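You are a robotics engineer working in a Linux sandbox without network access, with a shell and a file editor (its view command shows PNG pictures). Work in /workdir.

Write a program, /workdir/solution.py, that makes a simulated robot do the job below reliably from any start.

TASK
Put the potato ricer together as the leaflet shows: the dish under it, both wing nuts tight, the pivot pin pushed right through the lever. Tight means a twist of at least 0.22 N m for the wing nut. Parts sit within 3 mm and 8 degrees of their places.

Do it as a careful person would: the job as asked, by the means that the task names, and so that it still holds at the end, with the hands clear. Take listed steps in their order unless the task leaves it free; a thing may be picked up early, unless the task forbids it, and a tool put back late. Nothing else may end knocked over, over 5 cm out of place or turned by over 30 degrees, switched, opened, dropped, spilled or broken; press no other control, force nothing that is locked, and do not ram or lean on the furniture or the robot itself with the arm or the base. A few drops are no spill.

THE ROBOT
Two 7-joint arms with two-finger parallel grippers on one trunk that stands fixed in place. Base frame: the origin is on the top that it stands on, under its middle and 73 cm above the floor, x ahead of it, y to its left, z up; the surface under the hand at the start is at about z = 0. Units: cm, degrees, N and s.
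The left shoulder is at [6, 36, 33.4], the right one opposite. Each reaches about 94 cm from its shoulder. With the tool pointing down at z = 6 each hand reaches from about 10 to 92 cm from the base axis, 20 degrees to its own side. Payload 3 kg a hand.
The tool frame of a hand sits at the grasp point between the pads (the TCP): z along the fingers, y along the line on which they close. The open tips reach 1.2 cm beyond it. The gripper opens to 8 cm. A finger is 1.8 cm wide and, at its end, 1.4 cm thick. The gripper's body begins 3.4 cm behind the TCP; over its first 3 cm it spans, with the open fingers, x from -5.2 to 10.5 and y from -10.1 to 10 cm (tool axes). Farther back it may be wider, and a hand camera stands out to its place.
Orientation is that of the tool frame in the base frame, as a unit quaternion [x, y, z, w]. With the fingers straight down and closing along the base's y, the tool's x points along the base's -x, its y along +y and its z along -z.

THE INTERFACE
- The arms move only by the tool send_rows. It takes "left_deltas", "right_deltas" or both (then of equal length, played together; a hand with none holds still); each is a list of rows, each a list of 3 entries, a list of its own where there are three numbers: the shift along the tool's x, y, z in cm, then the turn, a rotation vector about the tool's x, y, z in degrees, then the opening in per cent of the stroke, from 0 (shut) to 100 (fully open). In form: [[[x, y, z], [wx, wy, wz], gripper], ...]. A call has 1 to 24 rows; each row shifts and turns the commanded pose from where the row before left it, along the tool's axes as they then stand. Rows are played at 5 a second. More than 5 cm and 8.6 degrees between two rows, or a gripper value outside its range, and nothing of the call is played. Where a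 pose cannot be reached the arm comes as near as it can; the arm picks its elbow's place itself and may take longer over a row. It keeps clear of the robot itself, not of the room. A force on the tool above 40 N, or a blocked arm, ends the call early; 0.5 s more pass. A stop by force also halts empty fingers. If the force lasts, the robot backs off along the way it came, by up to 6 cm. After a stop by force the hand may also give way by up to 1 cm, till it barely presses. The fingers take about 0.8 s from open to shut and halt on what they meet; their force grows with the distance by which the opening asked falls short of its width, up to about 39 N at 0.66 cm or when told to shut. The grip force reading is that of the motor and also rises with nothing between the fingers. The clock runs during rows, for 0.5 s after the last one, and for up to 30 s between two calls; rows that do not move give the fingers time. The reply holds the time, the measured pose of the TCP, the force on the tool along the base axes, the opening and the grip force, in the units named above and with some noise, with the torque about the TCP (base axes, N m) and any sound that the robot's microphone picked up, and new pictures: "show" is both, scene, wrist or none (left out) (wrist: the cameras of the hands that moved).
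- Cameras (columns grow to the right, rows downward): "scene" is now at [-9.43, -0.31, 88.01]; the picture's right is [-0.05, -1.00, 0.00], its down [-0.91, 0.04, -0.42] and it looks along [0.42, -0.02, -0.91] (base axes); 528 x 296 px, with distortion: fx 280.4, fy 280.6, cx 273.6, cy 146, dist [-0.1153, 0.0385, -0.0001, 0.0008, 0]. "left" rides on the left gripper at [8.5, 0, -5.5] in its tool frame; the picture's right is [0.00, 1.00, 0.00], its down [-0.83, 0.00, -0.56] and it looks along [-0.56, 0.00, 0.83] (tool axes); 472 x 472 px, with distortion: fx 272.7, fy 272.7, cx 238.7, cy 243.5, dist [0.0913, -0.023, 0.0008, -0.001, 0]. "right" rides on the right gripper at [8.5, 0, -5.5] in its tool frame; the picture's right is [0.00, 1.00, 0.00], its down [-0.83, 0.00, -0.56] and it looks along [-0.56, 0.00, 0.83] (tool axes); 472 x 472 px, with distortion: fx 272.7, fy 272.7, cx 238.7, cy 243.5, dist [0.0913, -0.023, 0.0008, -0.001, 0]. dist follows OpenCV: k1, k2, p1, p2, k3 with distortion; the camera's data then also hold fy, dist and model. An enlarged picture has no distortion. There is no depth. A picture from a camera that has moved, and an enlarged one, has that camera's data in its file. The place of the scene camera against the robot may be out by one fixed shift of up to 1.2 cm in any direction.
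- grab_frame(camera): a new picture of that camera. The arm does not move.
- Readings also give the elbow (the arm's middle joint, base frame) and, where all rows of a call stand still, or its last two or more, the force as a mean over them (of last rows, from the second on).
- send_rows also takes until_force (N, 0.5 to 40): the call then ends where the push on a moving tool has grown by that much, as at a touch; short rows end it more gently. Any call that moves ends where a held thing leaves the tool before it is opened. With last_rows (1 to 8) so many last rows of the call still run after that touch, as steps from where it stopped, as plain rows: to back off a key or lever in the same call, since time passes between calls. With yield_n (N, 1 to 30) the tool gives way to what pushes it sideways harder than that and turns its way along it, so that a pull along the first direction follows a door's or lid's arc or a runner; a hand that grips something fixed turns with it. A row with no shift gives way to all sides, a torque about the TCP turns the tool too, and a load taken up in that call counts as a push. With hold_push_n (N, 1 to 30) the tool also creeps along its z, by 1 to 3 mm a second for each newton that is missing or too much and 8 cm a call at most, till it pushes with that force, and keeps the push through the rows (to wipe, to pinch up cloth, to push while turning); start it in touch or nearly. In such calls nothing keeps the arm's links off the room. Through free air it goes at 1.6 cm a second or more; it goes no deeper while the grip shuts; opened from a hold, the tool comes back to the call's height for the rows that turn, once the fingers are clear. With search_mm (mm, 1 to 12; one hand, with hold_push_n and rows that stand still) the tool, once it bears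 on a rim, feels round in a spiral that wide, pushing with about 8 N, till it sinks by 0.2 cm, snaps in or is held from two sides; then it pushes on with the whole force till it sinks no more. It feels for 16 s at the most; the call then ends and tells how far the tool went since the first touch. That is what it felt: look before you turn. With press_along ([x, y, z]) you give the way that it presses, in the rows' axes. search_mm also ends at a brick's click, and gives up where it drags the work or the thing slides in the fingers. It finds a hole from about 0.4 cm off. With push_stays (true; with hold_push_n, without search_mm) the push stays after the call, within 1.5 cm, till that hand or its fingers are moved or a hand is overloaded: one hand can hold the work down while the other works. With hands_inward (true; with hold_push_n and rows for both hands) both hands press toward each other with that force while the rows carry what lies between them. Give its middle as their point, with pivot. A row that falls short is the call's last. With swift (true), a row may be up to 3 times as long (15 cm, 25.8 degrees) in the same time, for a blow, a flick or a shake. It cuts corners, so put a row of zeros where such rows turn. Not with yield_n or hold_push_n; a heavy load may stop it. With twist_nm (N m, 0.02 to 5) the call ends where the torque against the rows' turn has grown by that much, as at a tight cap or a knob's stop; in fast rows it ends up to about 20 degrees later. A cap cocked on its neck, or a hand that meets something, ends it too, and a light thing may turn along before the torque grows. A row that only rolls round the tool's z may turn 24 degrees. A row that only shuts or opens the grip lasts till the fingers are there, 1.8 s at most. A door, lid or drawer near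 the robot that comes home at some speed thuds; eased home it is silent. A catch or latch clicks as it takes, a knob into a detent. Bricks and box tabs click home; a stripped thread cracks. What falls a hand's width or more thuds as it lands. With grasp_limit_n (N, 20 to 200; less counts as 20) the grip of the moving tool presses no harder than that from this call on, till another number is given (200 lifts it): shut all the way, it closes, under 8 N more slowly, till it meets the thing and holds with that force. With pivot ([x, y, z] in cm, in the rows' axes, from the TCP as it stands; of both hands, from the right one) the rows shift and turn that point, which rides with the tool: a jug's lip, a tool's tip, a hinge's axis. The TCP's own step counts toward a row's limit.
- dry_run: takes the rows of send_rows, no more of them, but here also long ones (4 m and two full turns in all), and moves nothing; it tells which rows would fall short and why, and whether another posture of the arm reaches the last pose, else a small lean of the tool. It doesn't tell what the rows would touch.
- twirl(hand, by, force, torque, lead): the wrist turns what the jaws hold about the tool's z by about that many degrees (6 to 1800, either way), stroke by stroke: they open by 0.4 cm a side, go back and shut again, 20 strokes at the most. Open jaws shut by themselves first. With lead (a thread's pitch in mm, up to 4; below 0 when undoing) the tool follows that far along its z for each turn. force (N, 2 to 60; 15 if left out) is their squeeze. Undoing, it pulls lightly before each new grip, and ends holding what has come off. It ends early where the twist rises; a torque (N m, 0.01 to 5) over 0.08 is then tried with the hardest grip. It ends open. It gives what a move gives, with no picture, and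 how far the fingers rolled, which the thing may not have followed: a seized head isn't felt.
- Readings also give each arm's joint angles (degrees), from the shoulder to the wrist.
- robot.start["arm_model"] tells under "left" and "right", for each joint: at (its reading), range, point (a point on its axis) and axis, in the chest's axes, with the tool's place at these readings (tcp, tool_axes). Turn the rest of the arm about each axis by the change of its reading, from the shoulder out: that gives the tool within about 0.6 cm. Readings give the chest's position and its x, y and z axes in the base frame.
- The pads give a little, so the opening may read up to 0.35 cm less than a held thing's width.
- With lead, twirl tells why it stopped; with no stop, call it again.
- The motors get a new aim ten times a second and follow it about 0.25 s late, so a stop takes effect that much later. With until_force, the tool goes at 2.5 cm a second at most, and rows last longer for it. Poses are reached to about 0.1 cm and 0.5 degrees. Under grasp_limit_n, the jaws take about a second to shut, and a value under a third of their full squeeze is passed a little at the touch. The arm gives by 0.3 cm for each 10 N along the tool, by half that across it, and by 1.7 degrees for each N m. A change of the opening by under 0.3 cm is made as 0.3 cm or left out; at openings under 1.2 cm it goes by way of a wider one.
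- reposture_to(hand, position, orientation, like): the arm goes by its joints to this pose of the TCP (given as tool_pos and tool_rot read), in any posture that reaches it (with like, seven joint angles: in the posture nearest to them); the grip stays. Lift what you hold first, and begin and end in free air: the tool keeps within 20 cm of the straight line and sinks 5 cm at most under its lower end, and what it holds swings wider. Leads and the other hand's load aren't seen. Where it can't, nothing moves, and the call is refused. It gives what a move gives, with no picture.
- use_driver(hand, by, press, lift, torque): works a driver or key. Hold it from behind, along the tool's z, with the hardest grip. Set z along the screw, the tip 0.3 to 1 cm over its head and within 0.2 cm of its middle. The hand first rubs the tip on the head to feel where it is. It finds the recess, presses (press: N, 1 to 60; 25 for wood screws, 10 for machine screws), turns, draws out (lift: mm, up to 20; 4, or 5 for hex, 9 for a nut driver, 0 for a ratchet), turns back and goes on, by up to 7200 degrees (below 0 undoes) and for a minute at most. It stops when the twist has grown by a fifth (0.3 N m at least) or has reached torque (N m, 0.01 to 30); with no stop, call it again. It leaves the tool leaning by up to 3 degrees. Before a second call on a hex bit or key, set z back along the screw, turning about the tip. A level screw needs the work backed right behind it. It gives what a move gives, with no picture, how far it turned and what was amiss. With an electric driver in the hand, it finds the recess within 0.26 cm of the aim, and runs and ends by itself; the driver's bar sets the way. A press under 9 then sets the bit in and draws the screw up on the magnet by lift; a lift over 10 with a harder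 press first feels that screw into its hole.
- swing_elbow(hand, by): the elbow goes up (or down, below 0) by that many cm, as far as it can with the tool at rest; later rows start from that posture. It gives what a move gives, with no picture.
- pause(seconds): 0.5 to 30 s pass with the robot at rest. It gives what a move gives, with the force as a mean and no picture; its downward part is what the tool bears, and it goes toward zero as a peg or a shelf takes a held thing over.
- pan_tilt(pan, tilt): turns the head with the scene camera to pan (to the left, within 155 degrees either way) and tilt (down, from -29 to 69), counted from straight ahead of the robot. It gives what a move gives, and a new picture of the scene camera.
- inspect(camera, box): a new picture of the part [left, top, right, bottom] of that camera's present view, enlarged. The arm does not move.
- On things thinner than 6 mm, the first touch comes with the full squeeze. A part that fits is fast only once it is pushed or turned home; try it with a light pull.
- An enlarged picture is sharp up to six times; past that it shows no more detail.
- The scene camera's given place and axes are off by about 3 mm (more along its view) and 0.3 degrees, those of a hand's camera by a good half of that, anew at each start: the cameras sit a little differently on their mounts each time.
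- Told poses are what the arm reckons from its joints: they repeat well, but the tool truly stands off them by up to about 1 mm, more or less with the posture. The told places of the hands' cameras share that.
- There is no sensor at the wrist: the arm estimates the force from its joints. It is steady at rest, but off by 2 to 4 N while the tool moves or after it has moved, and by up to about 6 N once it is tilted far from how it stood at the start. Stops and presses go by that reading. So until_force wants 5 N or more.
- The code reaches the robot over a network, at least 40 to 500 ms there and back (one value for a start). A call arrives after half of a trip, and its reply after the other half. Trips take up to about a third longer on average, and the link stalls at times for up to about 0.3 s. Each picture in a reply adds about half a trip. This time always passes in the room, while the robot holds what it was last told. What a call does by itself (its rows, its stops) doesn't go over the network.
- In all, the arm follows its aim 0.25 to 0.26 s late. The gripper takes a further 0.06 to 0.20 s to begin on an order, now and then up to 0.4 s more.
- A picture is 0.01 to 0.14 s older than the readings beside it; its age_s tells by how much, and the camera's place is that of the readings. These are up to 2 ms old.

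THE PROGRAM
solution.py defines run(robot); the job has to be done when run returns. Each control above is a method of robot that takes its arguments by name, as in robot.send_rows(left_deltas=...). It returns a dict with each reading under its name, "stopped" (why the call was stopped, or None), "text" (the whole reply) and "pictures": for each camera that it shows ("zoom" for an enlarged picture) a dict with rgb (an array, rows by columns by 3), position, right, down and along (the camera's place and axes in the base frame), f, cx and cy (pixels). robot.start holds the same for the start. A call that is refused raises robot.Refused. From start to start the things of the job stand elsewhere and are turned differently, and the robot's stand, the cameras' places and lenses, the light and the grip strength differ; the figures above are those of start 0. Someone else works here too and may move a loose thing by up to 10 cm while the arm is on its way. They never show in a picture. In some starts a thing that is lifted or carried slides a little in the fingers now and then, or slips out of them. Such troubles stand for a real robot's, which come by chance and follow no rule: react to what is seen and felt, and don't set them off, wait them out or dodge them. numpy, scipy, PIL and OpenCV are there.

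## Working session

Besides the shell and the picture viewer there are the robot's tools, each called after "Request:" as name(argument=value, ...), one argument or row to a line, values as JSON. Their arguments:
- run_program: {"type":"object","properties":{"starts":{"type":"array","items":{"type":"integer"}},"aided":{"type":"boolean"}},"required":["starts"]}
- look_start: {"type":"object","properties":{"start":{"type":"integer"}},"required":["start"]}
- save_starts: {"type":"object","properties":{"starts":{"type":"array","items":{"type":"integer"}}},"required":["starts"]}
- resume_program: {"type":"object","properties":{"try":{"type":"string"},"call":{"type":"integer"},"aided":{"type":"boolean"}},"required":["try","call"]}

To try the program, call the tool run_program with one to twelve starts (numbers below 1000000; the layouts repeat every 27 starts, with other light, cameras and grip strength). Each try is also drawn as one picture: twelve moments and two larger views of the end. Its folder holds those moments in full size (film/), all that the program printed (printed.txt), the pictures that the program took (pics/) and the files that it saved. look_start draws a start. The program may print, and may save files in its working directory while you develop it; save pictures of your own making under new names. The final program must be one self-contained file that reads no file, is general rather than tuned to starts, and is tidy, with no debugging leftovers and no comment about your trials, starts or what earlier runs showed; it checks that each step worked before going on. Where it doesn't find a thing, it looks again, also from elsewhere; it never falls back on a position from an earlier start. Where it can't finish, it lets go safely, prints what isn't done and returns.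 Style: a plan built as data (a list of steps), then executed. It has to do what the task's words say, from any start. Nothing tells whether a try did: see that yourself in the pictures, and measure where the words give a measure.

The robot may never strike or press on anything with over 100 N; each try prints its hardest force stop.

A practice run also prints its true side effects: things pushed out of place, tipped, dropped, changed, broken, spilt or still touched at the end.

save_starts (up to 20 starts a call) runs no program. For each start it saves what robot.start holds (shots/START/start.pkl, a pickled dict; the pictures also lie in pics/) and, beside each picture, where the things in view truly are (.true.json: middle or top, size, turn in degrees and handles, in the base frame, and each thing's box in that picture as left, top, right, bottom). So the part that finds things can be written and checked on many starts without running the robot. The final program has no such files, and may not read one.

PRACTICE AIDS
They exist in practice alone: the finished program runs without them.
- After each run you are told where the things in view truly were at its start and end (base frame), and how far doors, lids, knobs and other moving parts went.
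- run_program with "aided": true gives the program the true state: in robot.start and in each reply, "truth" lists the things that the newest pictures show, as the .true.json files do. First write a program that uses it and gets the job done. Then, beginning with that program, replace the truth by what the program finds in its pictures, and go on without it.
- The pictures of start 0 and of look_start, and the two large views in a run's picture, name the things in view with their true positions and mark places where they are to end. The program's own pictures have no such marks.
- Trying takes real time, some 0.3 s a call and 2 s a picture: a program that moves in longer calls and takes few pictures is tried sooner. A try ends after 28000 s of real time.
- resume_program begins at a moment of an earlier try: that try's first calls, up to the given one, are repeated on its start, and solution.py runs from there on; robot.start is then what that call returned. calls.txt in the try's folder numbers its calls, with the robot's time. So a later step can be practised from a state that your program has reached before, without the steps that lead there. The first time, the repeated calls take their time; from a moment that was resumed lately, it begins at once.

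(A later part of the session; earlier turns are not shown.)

```bash
cd /workdir; ls; ls dev dev/src runs; wc -l dev/src/*; cat dev/src/a_geometry.py dev/src/b_models.py
```

```text
__pycache__
dev
pics
runs
shots
solution.py
start0
tmp
dev:
L.py
build.sh
d1.py
d2.py
d3.py
e1.py
e2.py
e3.py
e4.py
e5.py
e6.py
e7.py
e8.py
e9.py
fake.py
kin0.py
last.sh
meas.py
mont.py
rec.py
src
t1.py
x_asm.py
x_lib.py
x_more.py

dev/src:
a_geometry.py
b_models.py
c_arm.py
d_space.py
e_view.py
f_find.py
g_robot.py

runs:
003_start1
004_start15
005_start0
006_start7
007_start7
008_start7
009_start7
010_start7
011_start7
012_start11
013_start11
014_start10
015_start1
015_start2
015_start3
015_start4
015_start5
015_start6
016_start11
017_start11
018_start27
018_start30
018_start31
018_start34
018_start35
018_start38
018_start39
018_start41
019_start31
019_start38
019_start39
020_start34
020_start38
021_start34
021_start38
021_start39
021_start41
  233 dev/src/a_geometry.py
   45 dev/src/b_models.py
   96 dev/src/c_arm.py
  195 dev/src/d_space.py
  194 dev/src/e_view.py
   77 dev/src/f_find.py
  113 dev/src/g_robot.py
  953 total
"""Assemble the potato ricer. Lengths are in cm, angles in degrees, poses are 4 x 4 matrices."""
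import itertools

import cv2
import numpy as np
from scipy.spatial import cKDTree
from scipy.spatial.transform import Rotation

X, Y, Z = np.eye(3)


class Trouble(Exception):
    """A step did not go as planned."""


# ---------------------------------------------------------------- poses

def rotation(axis, degrees):
    """Rotation matrices about one axis, for an angle or an array of angles."""
    angle = np.radians(degrees)[..., None, None]
    cross = np.cross(np.eye(3), axis)
    return np.eye(3) + np.sin(angle) * cross + (1 - np.cos(angle)) * (cross @ cross)


def frame(position=(0, 0, 0), axes=np.eye(3)):
    pose = np.eye(4)
    pose[:3, :3], pose[:3, 3] = axes, position
    return pose


def shift(x=0.0, y=0.0, z=0.0):
    return frame((x, y, z))


def turn(axis, degrees):
    return frame(axes=rotation(axis, degrees))


def flat(x, y, yaw=0.0, z=0.0):
    """An upright pose."""
    return frame((x, y, z), rotation(Z, yaw))


def twist(step):
    """The pose for a shift and a rotation vector."""
    return frame(step[:3], Rotation.from_rotvec(step[3:], degrees=True).as_matrix())


def untwist(pose):
    return np.r_[pose[:3, 3], Rotation.from_matrix(pose[:3, :3]).as_rotvec(degrees=True)]


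def inverse(pose):
    return frame(-pose[:3, :3].T @ pose[:3, 3], pose[:3, :3].T)


def carry(pose, points):
    return points @ pose[:3, :3].T + pose[:3, 3]


def yaw_of(pose):
    return np.degrees(np.arctan2(pose[1, 0], pose[0, 0]))


def tilt_of(pose):
    return np.degrees(np.arccos(np.clip(pose[2, 2], -1, 1)))


def length(vectors):
    return np.linalg.norm(vectors, axis=-1)


def unit(vectors):
    return vectors / np.maximum(length(vectors), 1e-9)[..., None]


def apart(first, second):
    """Distance and angle between two poses."""
    step = untwist(inverse(first) @ second)
    return length(step[:3]), length(step[3:])


def between(first, second, share):
    return first @ twist(untwist(inverse(first) @ second) * share)


def spaced(low, high, step):
    """The middles of equal pieces, each no longer than step."""
    count = max(1, int(np.ceil(abs(high - low) / step)))
    return low + (np.arange(count) + 0.5) * (high - low) / count


def grid(*ranges):
    return np.stack(np.meshgrid(*ranges, indexing="ij"), -1).reshape(-1, len(ranges))


def segment(start, end, step):
    """Points along a straight edge, each with the edge's direction."""
    start, end = np.asarray(start, float), np.asarray(end, float)
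    size = max(length(end - start), 1e-9)
    points = start + spaced(0, size, step)[:, None] * (end - start) / size
    return np.hstack([points, np.broadcast_to((end - start) / size, points.shape)])


def circle(radius, height, step):
    angle = spaced(0, 2 * np.pi, min(step / radius, 0.5))
    cos, sin, zero = np.cos(angle), np.sin(angle), 0 * angle
    return np.stack([radius * cos, radius * sin, zero + height, -sin, cos, zero], -1)


def clip_rays(start, way, normals, limits):
    """The stretch of each ray start + t * way, t in 0..1, that lies behind all the planes."""
    rate = way @ normals.T
    rate = np.where(np.abs(rate) < 1e-9, 1e-9, rate)
    cut = (limits - start @ normals.T) / rate
    return (np.where(rate < 0, cut, 0).max(-1).clip(0), np.where(rate > 0, cut, 1).min(-1).clip(None, 1))


# ---------------------------------------------------------------- shapes

class Prism:
    """A convex outline, counter-clockwise, drawn out along z."""

    def __init__(self, outline, bottom, top, paint, pose=np.eye(4)):
        self.corners = np.array(outline, float)
        self.bottom, self.top, self.paint, self.pose = bottom, top, paint, pose
        sides = unit(np.roll(self.corners, -1, 0) - self.corners)
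        walls = np.c_[sides[:, 1], -sides[:, 0], 0 * sides[:, 0]]
        self.normals = np.vstack([walls, Z, -Z])
        self.limits = np.r_[(walls[:, :2] * self.corners).sum(1), top, -bottom]

    def edges(self, eye, step):
        found = []
        for (x, y), (u, v) in zip(self.corners, np.roll(self.corners, -1, 0)):
            found += [segment((x, y, z), (u, v, z), step) for z in (self.bottom, self.top)]
            found.append(segment((x, y, self.bottom), (x, y, self.top), step))
        return np.vstack(found)

    def hit(self, start, way, grow):
        first, last = clip_rays(start, way, self.normals, self.limits + grow)
        return first <= last

    def skin(self, step):
        low, high = self.corners.min(0), self.corners.max(0)
        cap = grid(spaced(low[0], high[0], step), spaced(low[1], high[1], step), [self.top])
        rim = self.edges(None, step)[:, :3]
        rim = rim[rim[:, 2] == self.top]
        walls = [rim - Z * drop for drop in spaced(0, self.top - self.bottom, step)]
        return np.vstack([cap[self.hit(cap, 0 * cap, 0.01)], rim] + walls)


class Tube:
    """A cylinder about z, hollow if it has an inner radius, widening by flare for each cm up."""

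    def __init__(self, inner, outer, bottom, top, paint, pose=np.eye(4), flare=0.0):
        self.inner, self.outer, self.bottom, self.top = inner, outer, bottom, top
        self.paint, self.pose, self.flare = paint, pose, flare

    def widening(self, z):
        return self.flare * (z - self.bottom)

    def edges(self, eye, step):
        found = [circle(radius + self.widening(z), z, step)
                 for radius in {self.inner, self.outer} - {0} for z in (self.bottom, self.top)]
        share = (self.outer + self.widening(eye[2])) / max(length(eye[:2]), 1e-6)
        for side in (-1, 1) if abs(share) < 1 else ():
            angle = np.arctan2(eye[1], eye[0]) + side * np.arccos(share)
            ray = np.array([np.cos(angle), np.sin(angle), 0])
            ends = [ray * (self.outer + self.widening(z)) + Z * z for z in (self.bottom, self.top)]
            found.append(segment(*ends, step))
        return np.vstack(found)

    def hit(self, start, way, grow):
        first, last = clip_rays(start, way, np.array([Z, -Z]), np.array([self.top, -self.bottom]) + grow)
        nearest = -(start * way)[:, :2].sum(1) / np.maximum((way[:, :2] ** 2).sum(1), 1e-9)
        points = start + np.array([first, last, np.clip(nearest, first, last)])[..., None] * way
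        radius = length(points[..., :2]) - self.widening(points[..., 2])
        return ((first <= last) & (radius.min(0) <= self.outer + grow)
                & (radius.max(0) >= (self.inner - grow if self.inner else 0)))

    def skin(self, step):
        rings = [(self.outer + self.widening(z), z) for z in spaced(self.bottom, self.top, step)]
        rings += [(radius + self.widening(self.top), self.top) for radius in spaced(self.inner, self.outer, step)]
        return np.vstack([circle(radius, z, step)[:, :3] for radius, z in rings])


def block(xs, ys, zs, paint=None, pose=np.eye(4)):
    return Prism([(xs[0], ys[0]), (xs[1], ys[0]), (xs[1], ys[1]), (xs[0], ys[1])], *zs, paint, pose)


def octagon(width, bottom, top, paint, pose=np.eye(4)):
    angle = np.radians(22.5 + 45 * np.arange(8))
    return Prism(np.c_[np.cos(angle), np.sin(angle)] * width / 2 / np.cos(angle[0]), bottom, top, paint, pose)


def touches(shapes, start, way, grow):
    """Which of the rays start + t * way, t in 0..1, meet one of the shapes, grown by grow."""
    met = np.zeros(len(start), bool)
    for shape in shapes:
        met |= shape.hit(carry(inverse(shape.pose), start), way @ shape.pose[:3, :3], grow)
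    return met


class Model:
    """The shapes of a part in its own frame, and the rims of its holes as (radius, pose)."""

    def __init__(self, shapes, holes=(), symmetry=1):
        self.shapes, self.holes, self.symmetry = shapes, holes, symmetry
        skins = [carry(shape.pose, shape.skin(0.7)) for shape in shapes]
        self.cloud = np.vstack(skins)
        self.paints = np.repeat([shape.paint for shape in shapes], [len(skin) for skin in skins])
        self.low, self.high = self.cloud.min(0), self.cloud.max(0)
        self.middle = (self.low + self.high) / 2
        self.radius = length(self.cloud[:, :2]).max()
        around = grid(*[spaced(-self.radius - 2, self.radius + 2, max(0.7, self.radius / 8))] * 2, [0])
        gaps = cKDTree(self.cloud * (1, 1, 0)).query(around)[0]
        self.surroundings = around[(gaps > 1.2) & (gaps < 2.2)]

    def edges(self, eye, step):
        """Points and directions of the edges that can be seen from eye."""
        found = [(pose, circle(radius, 0, step), ()) for radius, pose in self.holes]
        found += [(shape.pose, shape.edges(carry(inverse(shape.pose), eye), step),
                   [other for other in self.shapes if other is not shape]) for shape in self.shapes]
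        points, directions = [], []
        for pose, edge, others in found:
            where = carry(pose, edge[:, :3])
            bare = ~touches(others, where, 0 * where, 0.015)
            points.append(where[bare])
            directions.append(edge[bare, 3:] @ pose[:3, :3].T)
        points, directions = np.vstack(points), np.vstack(directions)
        seen = ~touches(self.shapes, points, eye - points, -0.02)
        return points[seen], directions[seen]



# ---------------------------------------------------------------- the kit

POST = 7.0
SHOULDER_HEIGHT = 15.8
STUD_HEIGHT = 18.4
POSTS = [shift(-POST), shift(POST)]
ALONG_X = turn(Y, 90)
PIVOT = shift(0, 5.1, 3.7)
LEVER_EYE = shift(0, 9.05, 0.9)
WING = [(0.62, 1), (0.9, 0), (1.8, 0.75), (1.8, 1.7), (1.55, 2), (1.15, 2)]

MODELS = {
    "stand": Model(
        [block((-9.42, 9.42), (-5.67, 5.67), (0.08, 1.42), "red"), Tube(4.2, 4.55, 1.42, 1.8, "red")]
        + [Tube(0, 0.6, 1.42, SHOULDER_HEIGHT, "steel", post) for post in POSTS]
        + [Tube(0, 0.37, SHOULDER_HEIGHT, STUD_HEIGHT - 0.1, "steel", post) for post in POSTS], symmetry=2),
    "dish": Model([Tube(3.6, 3.85, 0, 4.3, "blue", flare=0.267), Tube(0, 3.8, 0, 0.5, "blue")],
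                  [(3.53, shift(z=0.5))], symmetry=0),
    "spacer": Model([Tube(0.68, 1.17, 0, 5.47, "black")], symmetry=0),
    "cradle": Model(
        [Tube(4.1, 4.77, 0, 0.97, "red"), Tube(3.42, 4.2, 0, 0.3, "red")]
        + [Tube(0.68, 1.38, 0, 0.97, "red", post) for post in POSTS]
        + [block(xs, (-0.98, 0.98), (0, 0.97), "red") for xs in ((-6, -4.6), (4.6, 6))], symmetry=2),
    "sieve": Model([Tube(3.72, 3.99, 0, 1.97, "steel"), Tube(0, 3.9, 0, 0.3, "steel")], symmetry=0),
    "barrel": Model([Tube(3.37, 3.63, 0, 5.97, "steel")], symmetry=0),
    "plunger": Model([Tube(0, 3.27, 0, 1, "white"), Tube(0, 0.6, 1, 10.7, "steel"),
                      Tube(0, 0.38, 10.7, 10.9, "steel")], symmetry=0),
    "bridge": Model(
        [block((-8.5, 8.5), (-1.29, 1.29), (0, 1), "red"), block((-1.17, 1.17), (-5.7, 6.4), (0, 1), "red"),
         block((-1.17, 1.17), (-5.7, -4.5), (1, 2.8), "red"), block((-1.17, 1.17), (4.2, 6.4), (1, 2.8), "red"),
         block((-1.17, 1.17), (6.07, 6.4), (2.8, 3.6), "red"),
         Tube(0.45, 1.1, 0.45, 1.17, "red", PIVOT @ ALONG_X), Tube(0, 1.1, -1.45, -0.45, "red", PIVOT @ ALONG_X)]
        + [block(xs, (-5.7, -4.5), (2.8, 4.1), "red") for xs in ((-1.17, -0.45), (0.45, 1.17))],
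        [(0.68, shift(z=1))] + [(0.46, post @ shift(z=1)) for post in POSTS]),
    "nut": Model([Tube(0.43, 0.92, 0, 1, "steel")]
                 + [Prism(WING, -0.24, 0.24, "steel", turn(Z, yaw) @ turn(X, 90)) for yaw in (0, 180)], symmetry=2),
    "lever": Model([block((-1.2, 1.2), (-9.85, -3.3), (0, 1.8), "black"),
                    block((-0.4, 0.4), (-3.3, 8.5), (0, 1.8), "steel"),
                    Tube(0.45, 0.9, -0.4, 0.4, "steel", LEVER_EYE @ ALONG_X)]),
    "pin": Model([octagon(2, 0, 2.2, "brass", shift(z=1) @ ALONG_X),
                  Tube(0, 0.385, -2.3, 0, "steel", shift(z=1) @ ALONG_X)]),
    "leaflet": Model([block((-21, 21), (0, 30.5), (0, 0.3), "white", turn(X, 60))]),
}
```

```bash
cd /workdir; cat dev/src/c_arm.py dev/src/d_space.py
```

```text
# ---------------------------------------------------------------- the arms' geometry

SIDES = ("left", "right")
MIRROR = {"left": np.array([1.0, -1.0, 1.0]), "right": np.ones(3)}
SHOULDER = np.array([6.0, -36.0, 33.4])
UPPER_ARM = np.array([8.25, 0, 31.6])
FOREARM = np.array([-8.25, 0, 38.4])
WRIST = np.array([-8.8, 0, 20.7])
JOINT_LOW = np.array([-164, -99, -164, 6, -164, -33, -209.0])
JOINT_HIGH = np.array([164, 99, 164, 174, 164, 179, 119.0])
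FULL_OPENING = 8.0
DOWN = turn(Y, 180)
MOUNT = frame((8.5, 0, -5.5), np.array([[0, 1, 0], [-0.8268, 0, -0.5625], [-0.5625, 0, 0.8268]]).T)

# Balls that cover each link, as (x, y, z, radius) in the link's frame.
LINK_BALLS = [np.array(balls, float) for balls in (
    [(0, 0, -30, 10), (0, 0, -21, 7.5), (0, 0, -11, 7.5), (0, -6.5, -2, 7), (0, 6.5, -2, 7)],
    [(0, -3, 8, 7), (0, 3, 8, 7), (0, 0, 17, 6.5)],
    [(-5, -2, -7, 7), (-5, 2, -7, 7), (0, -5.5, 0, 6.5), (0, 5.5, 0, 6.5)],
    [(-6, -2, 5, 7), (-6, 2, 5, 7), (-8.25, 0, 14, 6.5)],
    [(0, -2, -17, 6.5), (0, 2, -17, 6.5), (0, -6, -9, 5.5), (0, 6, -9, 5.5), (0, -7, 0, 5.5), (0, 7, 0, 5.5)],
    [(0, 0, 0, 6), (-8.8, 0, -2, 6), (-8.8, 0, 5, 5.5)],
    [(0, -6, -7, 5.5), (0, 6, -7, 5.5), (0, 0, -7, 6), (8.5, 0, -7, 3), (0, -3.5, -1, 4), (0, 3.5, -1, 4)])]
BALL_RADII = np.vstack(LINK_BALLS)[:, 3]
COLUMN, LIMB, FOREARM_BALLS = slice(0, 8), slice(8, -6), slice(15, -6)
HAND_BOXES = [((-2.1, 2.1), (-10.2, 10.2), (-5, -3.4)), ((-3.2, 3.2), (-10.3, 10.3), (-10.5, -5)),
              ((-5.3, 0), (-1.8, 1.8), (-8, -4.3)), ((7.6, 10.9), (-1.5, 1.5), (-8.2, -4.7)),
              ((3, 8.5), (-1.2, 1.2), (-10, -6.3)), ((-4.5, 4.5), (-4.5, 4.5), (-17, -10.5)),
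              ((-2.5, 2.5), (-10, 10), (-15.7, -11.3))]
FINGER_BOXES = [(0.95, 1.45, (-0.7, 1.2)), (1.05, 2.0, (-1.5, -0.7)), (1.1, 2.7, (-3.4, -1.5))]
MAST = np.array([(0, 0, 0, 5), (-4, 0, 6, 4), (4, 0, 6, 4), (-4, 0, 11, 4), (4, 0, 11, 4)]
                + [(0, 0, z, 3) for z in range(15, 80, 3)] + [(-4, 0, 88, 11)], float)


def finger_boxes(opening):
    return [((-half, half), sorted((side * opening / 2, side * (opening / 2 + thick))), zs)
            for side in (-1, 1) for half, thick, zs in FINGER_BOXES]


def link_frames(joints):
    """Origins and axes of the seven links of a right arm; the last is the tool frame."""
    axes = list(itertools.accumulate(
        (rotation(axis, joints[..., index]) for index, axis in enumerate((Z, Y, Z, Y, Z, Y, Z))), np.matmul))
    elbow = SHOULDER + axes[2] @ UPPER_ARM
    wrist = elbow + axes[3] @ FOREARM
    shoulder = np.broadcast_to(SHOULDER, elbow.shape)
    return [shoulder, shoulder, elbow, elbow, wrist, wrist, wrist + axes[5] @ WRIST], axes


def mirrored(side, pose):
    signs = np.r_[MIRROR[side], 1]
    return pose * signs * signs[:, None]


def tool_pose(side, joints):
    origins, axes = link_frames(joints)
    return mirrored(side, frame(origins[-1], axes[-1]))


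def ball_centres(side, joints):
    return MIRROR[side] * np.concatenate(
        [origin[..., None, :] + balls[:, :3] @ np.swapaxes(axes, -1, -2)
         for origin, axes, balls in zip(*link_frames(joints), LINK_BALLS)], -2)


def joint_margin(joints):
    return np.minimum(joints - JOINT_LOW, JOINT_HIGH - joints).min(-1)


def postures(side, pose, rolls=np.arange(-207.0, 119, 3)):
    """All the postures that reach a pose, sampled over the angle of the last joint."""
    pose = mirrored(side, pose)
    hand = pose[:3, :3] @ rotation(Z, -rolls)
    span = np.einsum("nij,ni->nj", hand, SHOULDER - pose[:3, 3] + hand @ WRIST)
    upper, fore = length(UPPER_ARM), length(FOREARM)
    cosine = (length(span) ** 2 - upper ** 2 - fore ** 2) / (2 * upper * fore)
    bend = np.degrees(np.arccos(cosine.clip(-1, 1)) + np.arctan2(UPPER_ARM[0], UPPER_ARM[2])
                      - np.arctan2(FOREARM[0], FOREARM[2]))
    back = -(FOREARM + UPPER_ARM @ rotation(Y, bend))
    sine = -span[:, 1] / back[:, 0]
    possible = (np.abs(cosine) < 1) & (np.abs(sine) <= 1)
    found = []
    for flip, lean in itertools.product((1, -1), repeat=2):
        cos = flip * np.sqrt(1 - sine.clip(-1, 1) ** 2)
        spin = np.degrees(np.arctan2(sine, cos))
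        pitch = np.degrees(np.arctan2(back[:, 0] * cos, back[:, 2]) - np.arctan2(span[:, 0], span[:, 2]))
        pitch = (pitch + 90) % 360 - 90
        arm = hand @ rotation(Y, -pitch) @ rotation(Z, -spin) @ rotation(Y, -bend)
        first = np.degrees([np.arctan2(lean * arm[:, 1, 2], lean * arm[:, 0, 2]),
                            lean * np.arccos(arm[:, 2, 2].clip(-1, 1)),
                            np.arctan2(lean * arm[:, 2, 1], -lean * arm[:, 2, 0])])
        found.append(np.c_[first.T, bend, spin, pitch, rolls][possible])
    found = np.vstack(found)
    return found[joint_margin(found) > 0]


# ---------------------------------------------------------------- room to move

REST = np.array([0.3, -71.5, -13.2, 132.7, -6, 132.5, 20.4])
HAND_MARGIN = 0.35
ARM_MARGIN = 1.5
ROUTE_MARGIN = 3.0
JOINT_MARGIN = 7.0
WALL_BEHIND_LEAFLET = 18.0


class Thing:
    """A part of the kit, and where it was last seen or put."""

    def __init__(self, name, pose, model=None):
        self.name, self.model, self.pose = name, model or MODELS[name], pose
        self.fitted = False

    def cloud(self):
        return carry(self.pose, self.model.cloud)

    def variants(self, step=15):
        """The turns about its own axis that leave the part as it is."""
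        return [turn(Z, angle) for angle in range(0, 360, 360 // self.model.symmetry if self.model.symmetry else step)]


class Room:
    """What is known of the table and of the arms."""

    def __init__(self):
        self.things = []
        self.clutter = np.zeros((0, 3))
        self.joints = {}

    def named(self, name):
        return [thing for thing in self.things if thing.name == name]

    def wall_gap(self, points):
        """The wall is taken to stand close behind the leaflet."""
        gaps = [WALL_BEHIND_LEAFLET - carry(inverse(leaflet.pose), points)[..., 1]
                for leaflet in self.named("leaflet")]
        return gaps[0] if gaps else np.full(points.shape[:-1], np.inf)

    def robot_balls(self, sides=SIDES):
        return np.vstack([MAST] + [np.c_[ball_centres(side, self.joints[side]), BALL_RADII] for side in sides])


def other(side):
    return SIDES[1 - SIDES.index(side)]


def ball_gap(centres, radii, others, other_radii):
    return (length(centres[..., :, None, :] - others[..., None, :, :]) - radii[:, None] - other_radii).min((-1, -2))


def box_gap(boxes, points):
    """Distance from each point to the nearest of some axis-parallel boxes."""
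    boxes = np.array(boxes)
    return length(np.maximum(boxes[..., 0] - points[:, None], points[:, None] - boxes[..., 1]).clip(0)).min(1)


class Space:
    """The room that one arm has while the other one rests, or stays where it is."""

    def __init__(self, room, side, skip=(), other_rests=True):
        self.room, self.side = room, side
        self.points = np.vstack([room.clutter, MAST[:1, :3]]
                                + [thing.cloud() for thing in room.things if thing not in skip])
        self.tree = cKDTree(self.points)
        joints = REST if other_rests else room.joints[other(side)]
        self.balls = np.vstack([MAST, np.c_[ball_centres(other(side), joints), BALL_RADII]])

    def point_gap(self, points):
        """Distance of points from the table, the wall and the things."""
        things = self.tree.query(points, distance_upper_bound=16)[0]
        return np.minimum(things, np.minimum(points[..., 2], self.room.wall_gap(points)))

    def hand_gap(self, pose, opening):
        boxes = HAND_BOXES + finger_boxes(opening)
        corners = carry(pose, np.array([list(itertools.product(*box)) for box in boxes]).reshape(-1, 3))
        near = self.points[self.tree.query_ball_point(carry(pose, -6 * Z), 19)]
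        robot = box_gap(boxes, carry(inverse(pose), self.balls[:, :3])) - self.balls[:, 3]
        return min(box_gap(boxes, carry(inverse(pose), near)).min(initial=5), robot.min() - 1,
                   corners[:, 2].min() + HAND_MARGIN, self.room.wall_gap(corners).min())

    def arm_gap(self, joints, whole=False):
        """Room left in each posture for the arm, or for the whole of arm and hand."""
        centres = ball_centres(self.side, joints)
        free, far = (slice(8, None), slice(15, None)) if whole else (LIMB, FOREARM_BALLS)
        room = (self.point_gap(centres[..., free, :]) - BALL_RADII[free]).min(-1)
        robot = ball_gap(centres[..., free, :], BALL_RADII[free], self.balls[:, :3], self.balls[:, 3])
        own = ball_gap(centres[..., far, :], BALL_RADII[far], centres[..., COLUMN, :], BALL_RADII[COLUMN])
        return np.minimum(room, np.minimum(robot, own + ARM_MARGIN))

    def own_hand_gap(self, pose, joints):
        """Room between the hand and its own arm's column, in each posture."""
        column = carry(inverse(pose), ball_centres(self.side, joints)[:, COLUMN].reshape(-1, 3))
        return (box_gap(HAND_BOXES, column).reshape(len(joints), -1) - BALL_RADII[COLUMN]).min(1)

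    def follow(self, poses, opening, near=None):
        """The best postures in which to go through poses in straight lines: (cost, postures), or None."""
        chain, margin, gap = [], np.inf, np.inf
        for pose in poses:
            found = postures(self.side, pose)
            found = found[joint_margin(found) > JOINT_MARGIN]
            if not len(found):
                return None
            if chain:
                jumps = length(chain[-1][:, None] - found)
                found = found[jumps.argmin(1)]
                size, angle = apart(poses[len(chain) - 1], pose)
                margin = np.where(jumps.min(1) < 20 + 5 * size + 1.5 * angle, margin, 0)
            chain.append(found)
            margin = np.minimum(margin, joint_margin(found))
        hand = min(self.hand_gap(pose, opening) for pose in poses)
        if hand < HAND_MARGIN:
            return None
        for pose, found in zip(poses, chain):
            gap = np.minimum(gap, np.minimum(self.arm_gap(found), self.own_hand_gap(pose, found)))
        first = chain[0]
        elbow = link_frames(first)[0][2][:, 2]
        cost = (np.clip(30 - margin, 0, None) ** 2 / 25 + np.clip(6 - gap, 0, None) ** 2 / 2
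                + np.clip(52 - elbow, 0, None) / 2 + np.abs(first[:, [0, 2, 4]]).sum(1) / 30
                + 4 * np.clip(1.5 - hand, 0, None) ** 2)
        if near is not None:
            cost = cost + np.abs(first - near).max(1) / 30
        cost = np.where((margin > JOINT_MARGIN) & (gap > ARM_MARGIN), cost, np.inf)
        best = cost.argmin()
        return (cost[best], [found[best] for found in chain]) if np.isfinite(cost[best]) else None

    def sweep_gap(self, joints, load):
        """Room left in each posture for the arm, the hand and the points of what it holds."""
        gap = self.arm_gap(joints, whole=True)
        if len(load):
            origins, axes = link_frames(joints)
            local = load * MIRROR[self.side]
            held = (origins[-1][:, None] + local @ np.swapaxes(axes[-1], 1, 2)) * MIRROR[self.side]
            column = ball_centres(self.side, joints)[:, COLUMN]
            none = np.zeros(len(load))
            gap = np.minimum.reduce([gap, self.point_gap(held).min(1), ball_gap(held, none, column, BALL_RADII[COLUMN]),
                                     ball_gap(held, none, self.balls[:, :3], self.balls[:, 3])])
        return gap

    def leg_is_clear(self, start, end, load):
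        """Whether the joints can go straight from start to end, the tool staying near its own straight line."""
        travel = np.abs(end - start).max()
        share = np.linspace(0, 1, 3 + int(travel / 5))
        joints = start + share[:, None] * (end - start)
        tool = link_frames(joints)[0][-1]
        straying = length(tool - tool[0] - share[:, None] * (tool[-1] - tool[0])).max()
        if straying > 16 or tool[:, 2].min() < min(tool[0, 2], tool[-1, 2]) - 3.5:
            return False
        gap = self.sweep_gap(joints, load)
        wanted = np.minimum(ROUTE_MARGIN, np.minimum(gap[0] + share * travel / 15,
                                                     gap[-1] + (1 - share) * travel / 15) - 0.3)
        return bool((gap >= wanted).all())

    def waypoints(self, start, end, load):
        """Postures in free air that lie roughly between two others."""
        found = [REST]
        base = SHOULDER * MIRROR[self.side]
        for share, rise, pull in itertools.product((0, 0.33, 0.67, 1), (0, 10, 20), (0, 0.4, 0.8)):
            joints = start + share * (end - start)
            pose = tool_pose(self.side, joints)
            out = (pose[:3, 3] - base) * (1, 1, 0)
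            options = postures(self.side, frame(unit(out) * (45 - length(out)) * pull + rise * Z) @ pose)
            options = options[joint_margin(options) > JOINT_MARGIN]
            if len(options):
                found.append(options[length(options - joints).argmin()])
        found += [joints + share * (REST - joints) for joints in (start, end, (start + end) / 2) for share in (0.3, 0.6)]
        found = np.array(found)
        return found[self.sweep_gap(found, load) > ROUTE_MARGIN]

    def route(self, start, end, load):
        """The postures by way of which the arm gets to end with the least travel."""
        nodes = np.vstack([start, end, self.waypoints(start, end, load)])
        price = np.abs(nodes[:, None] - nodes).max(-1) + 40
        checked = set()
        while True:
            cost, paths = price[0].copy(), [[0, node] for node in range(len(nodes))]
            for _ in range(3):
                through = cost[:, None] + price
                paths = [paths[via] + [node] if through[via, node] < cost[node] else paths[node]
                         for node, via in enumerate(through.argmin(0))]
                cost = np.minimum(cost, through.min(0))
            if not np.isfinite(cost[1]):
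                raise Trouble(f"no free way for the {self.side} arm")
            for leg in zip(paths[1], paths[1][1:]):
                if leg not in checked and not self.leg_is_clear(*nodes[list(leg)], load):
                    price[leg] = np.inf
                    break
                checked.add(leg)
            else:
                return nodes[paths[1][1:]]
```

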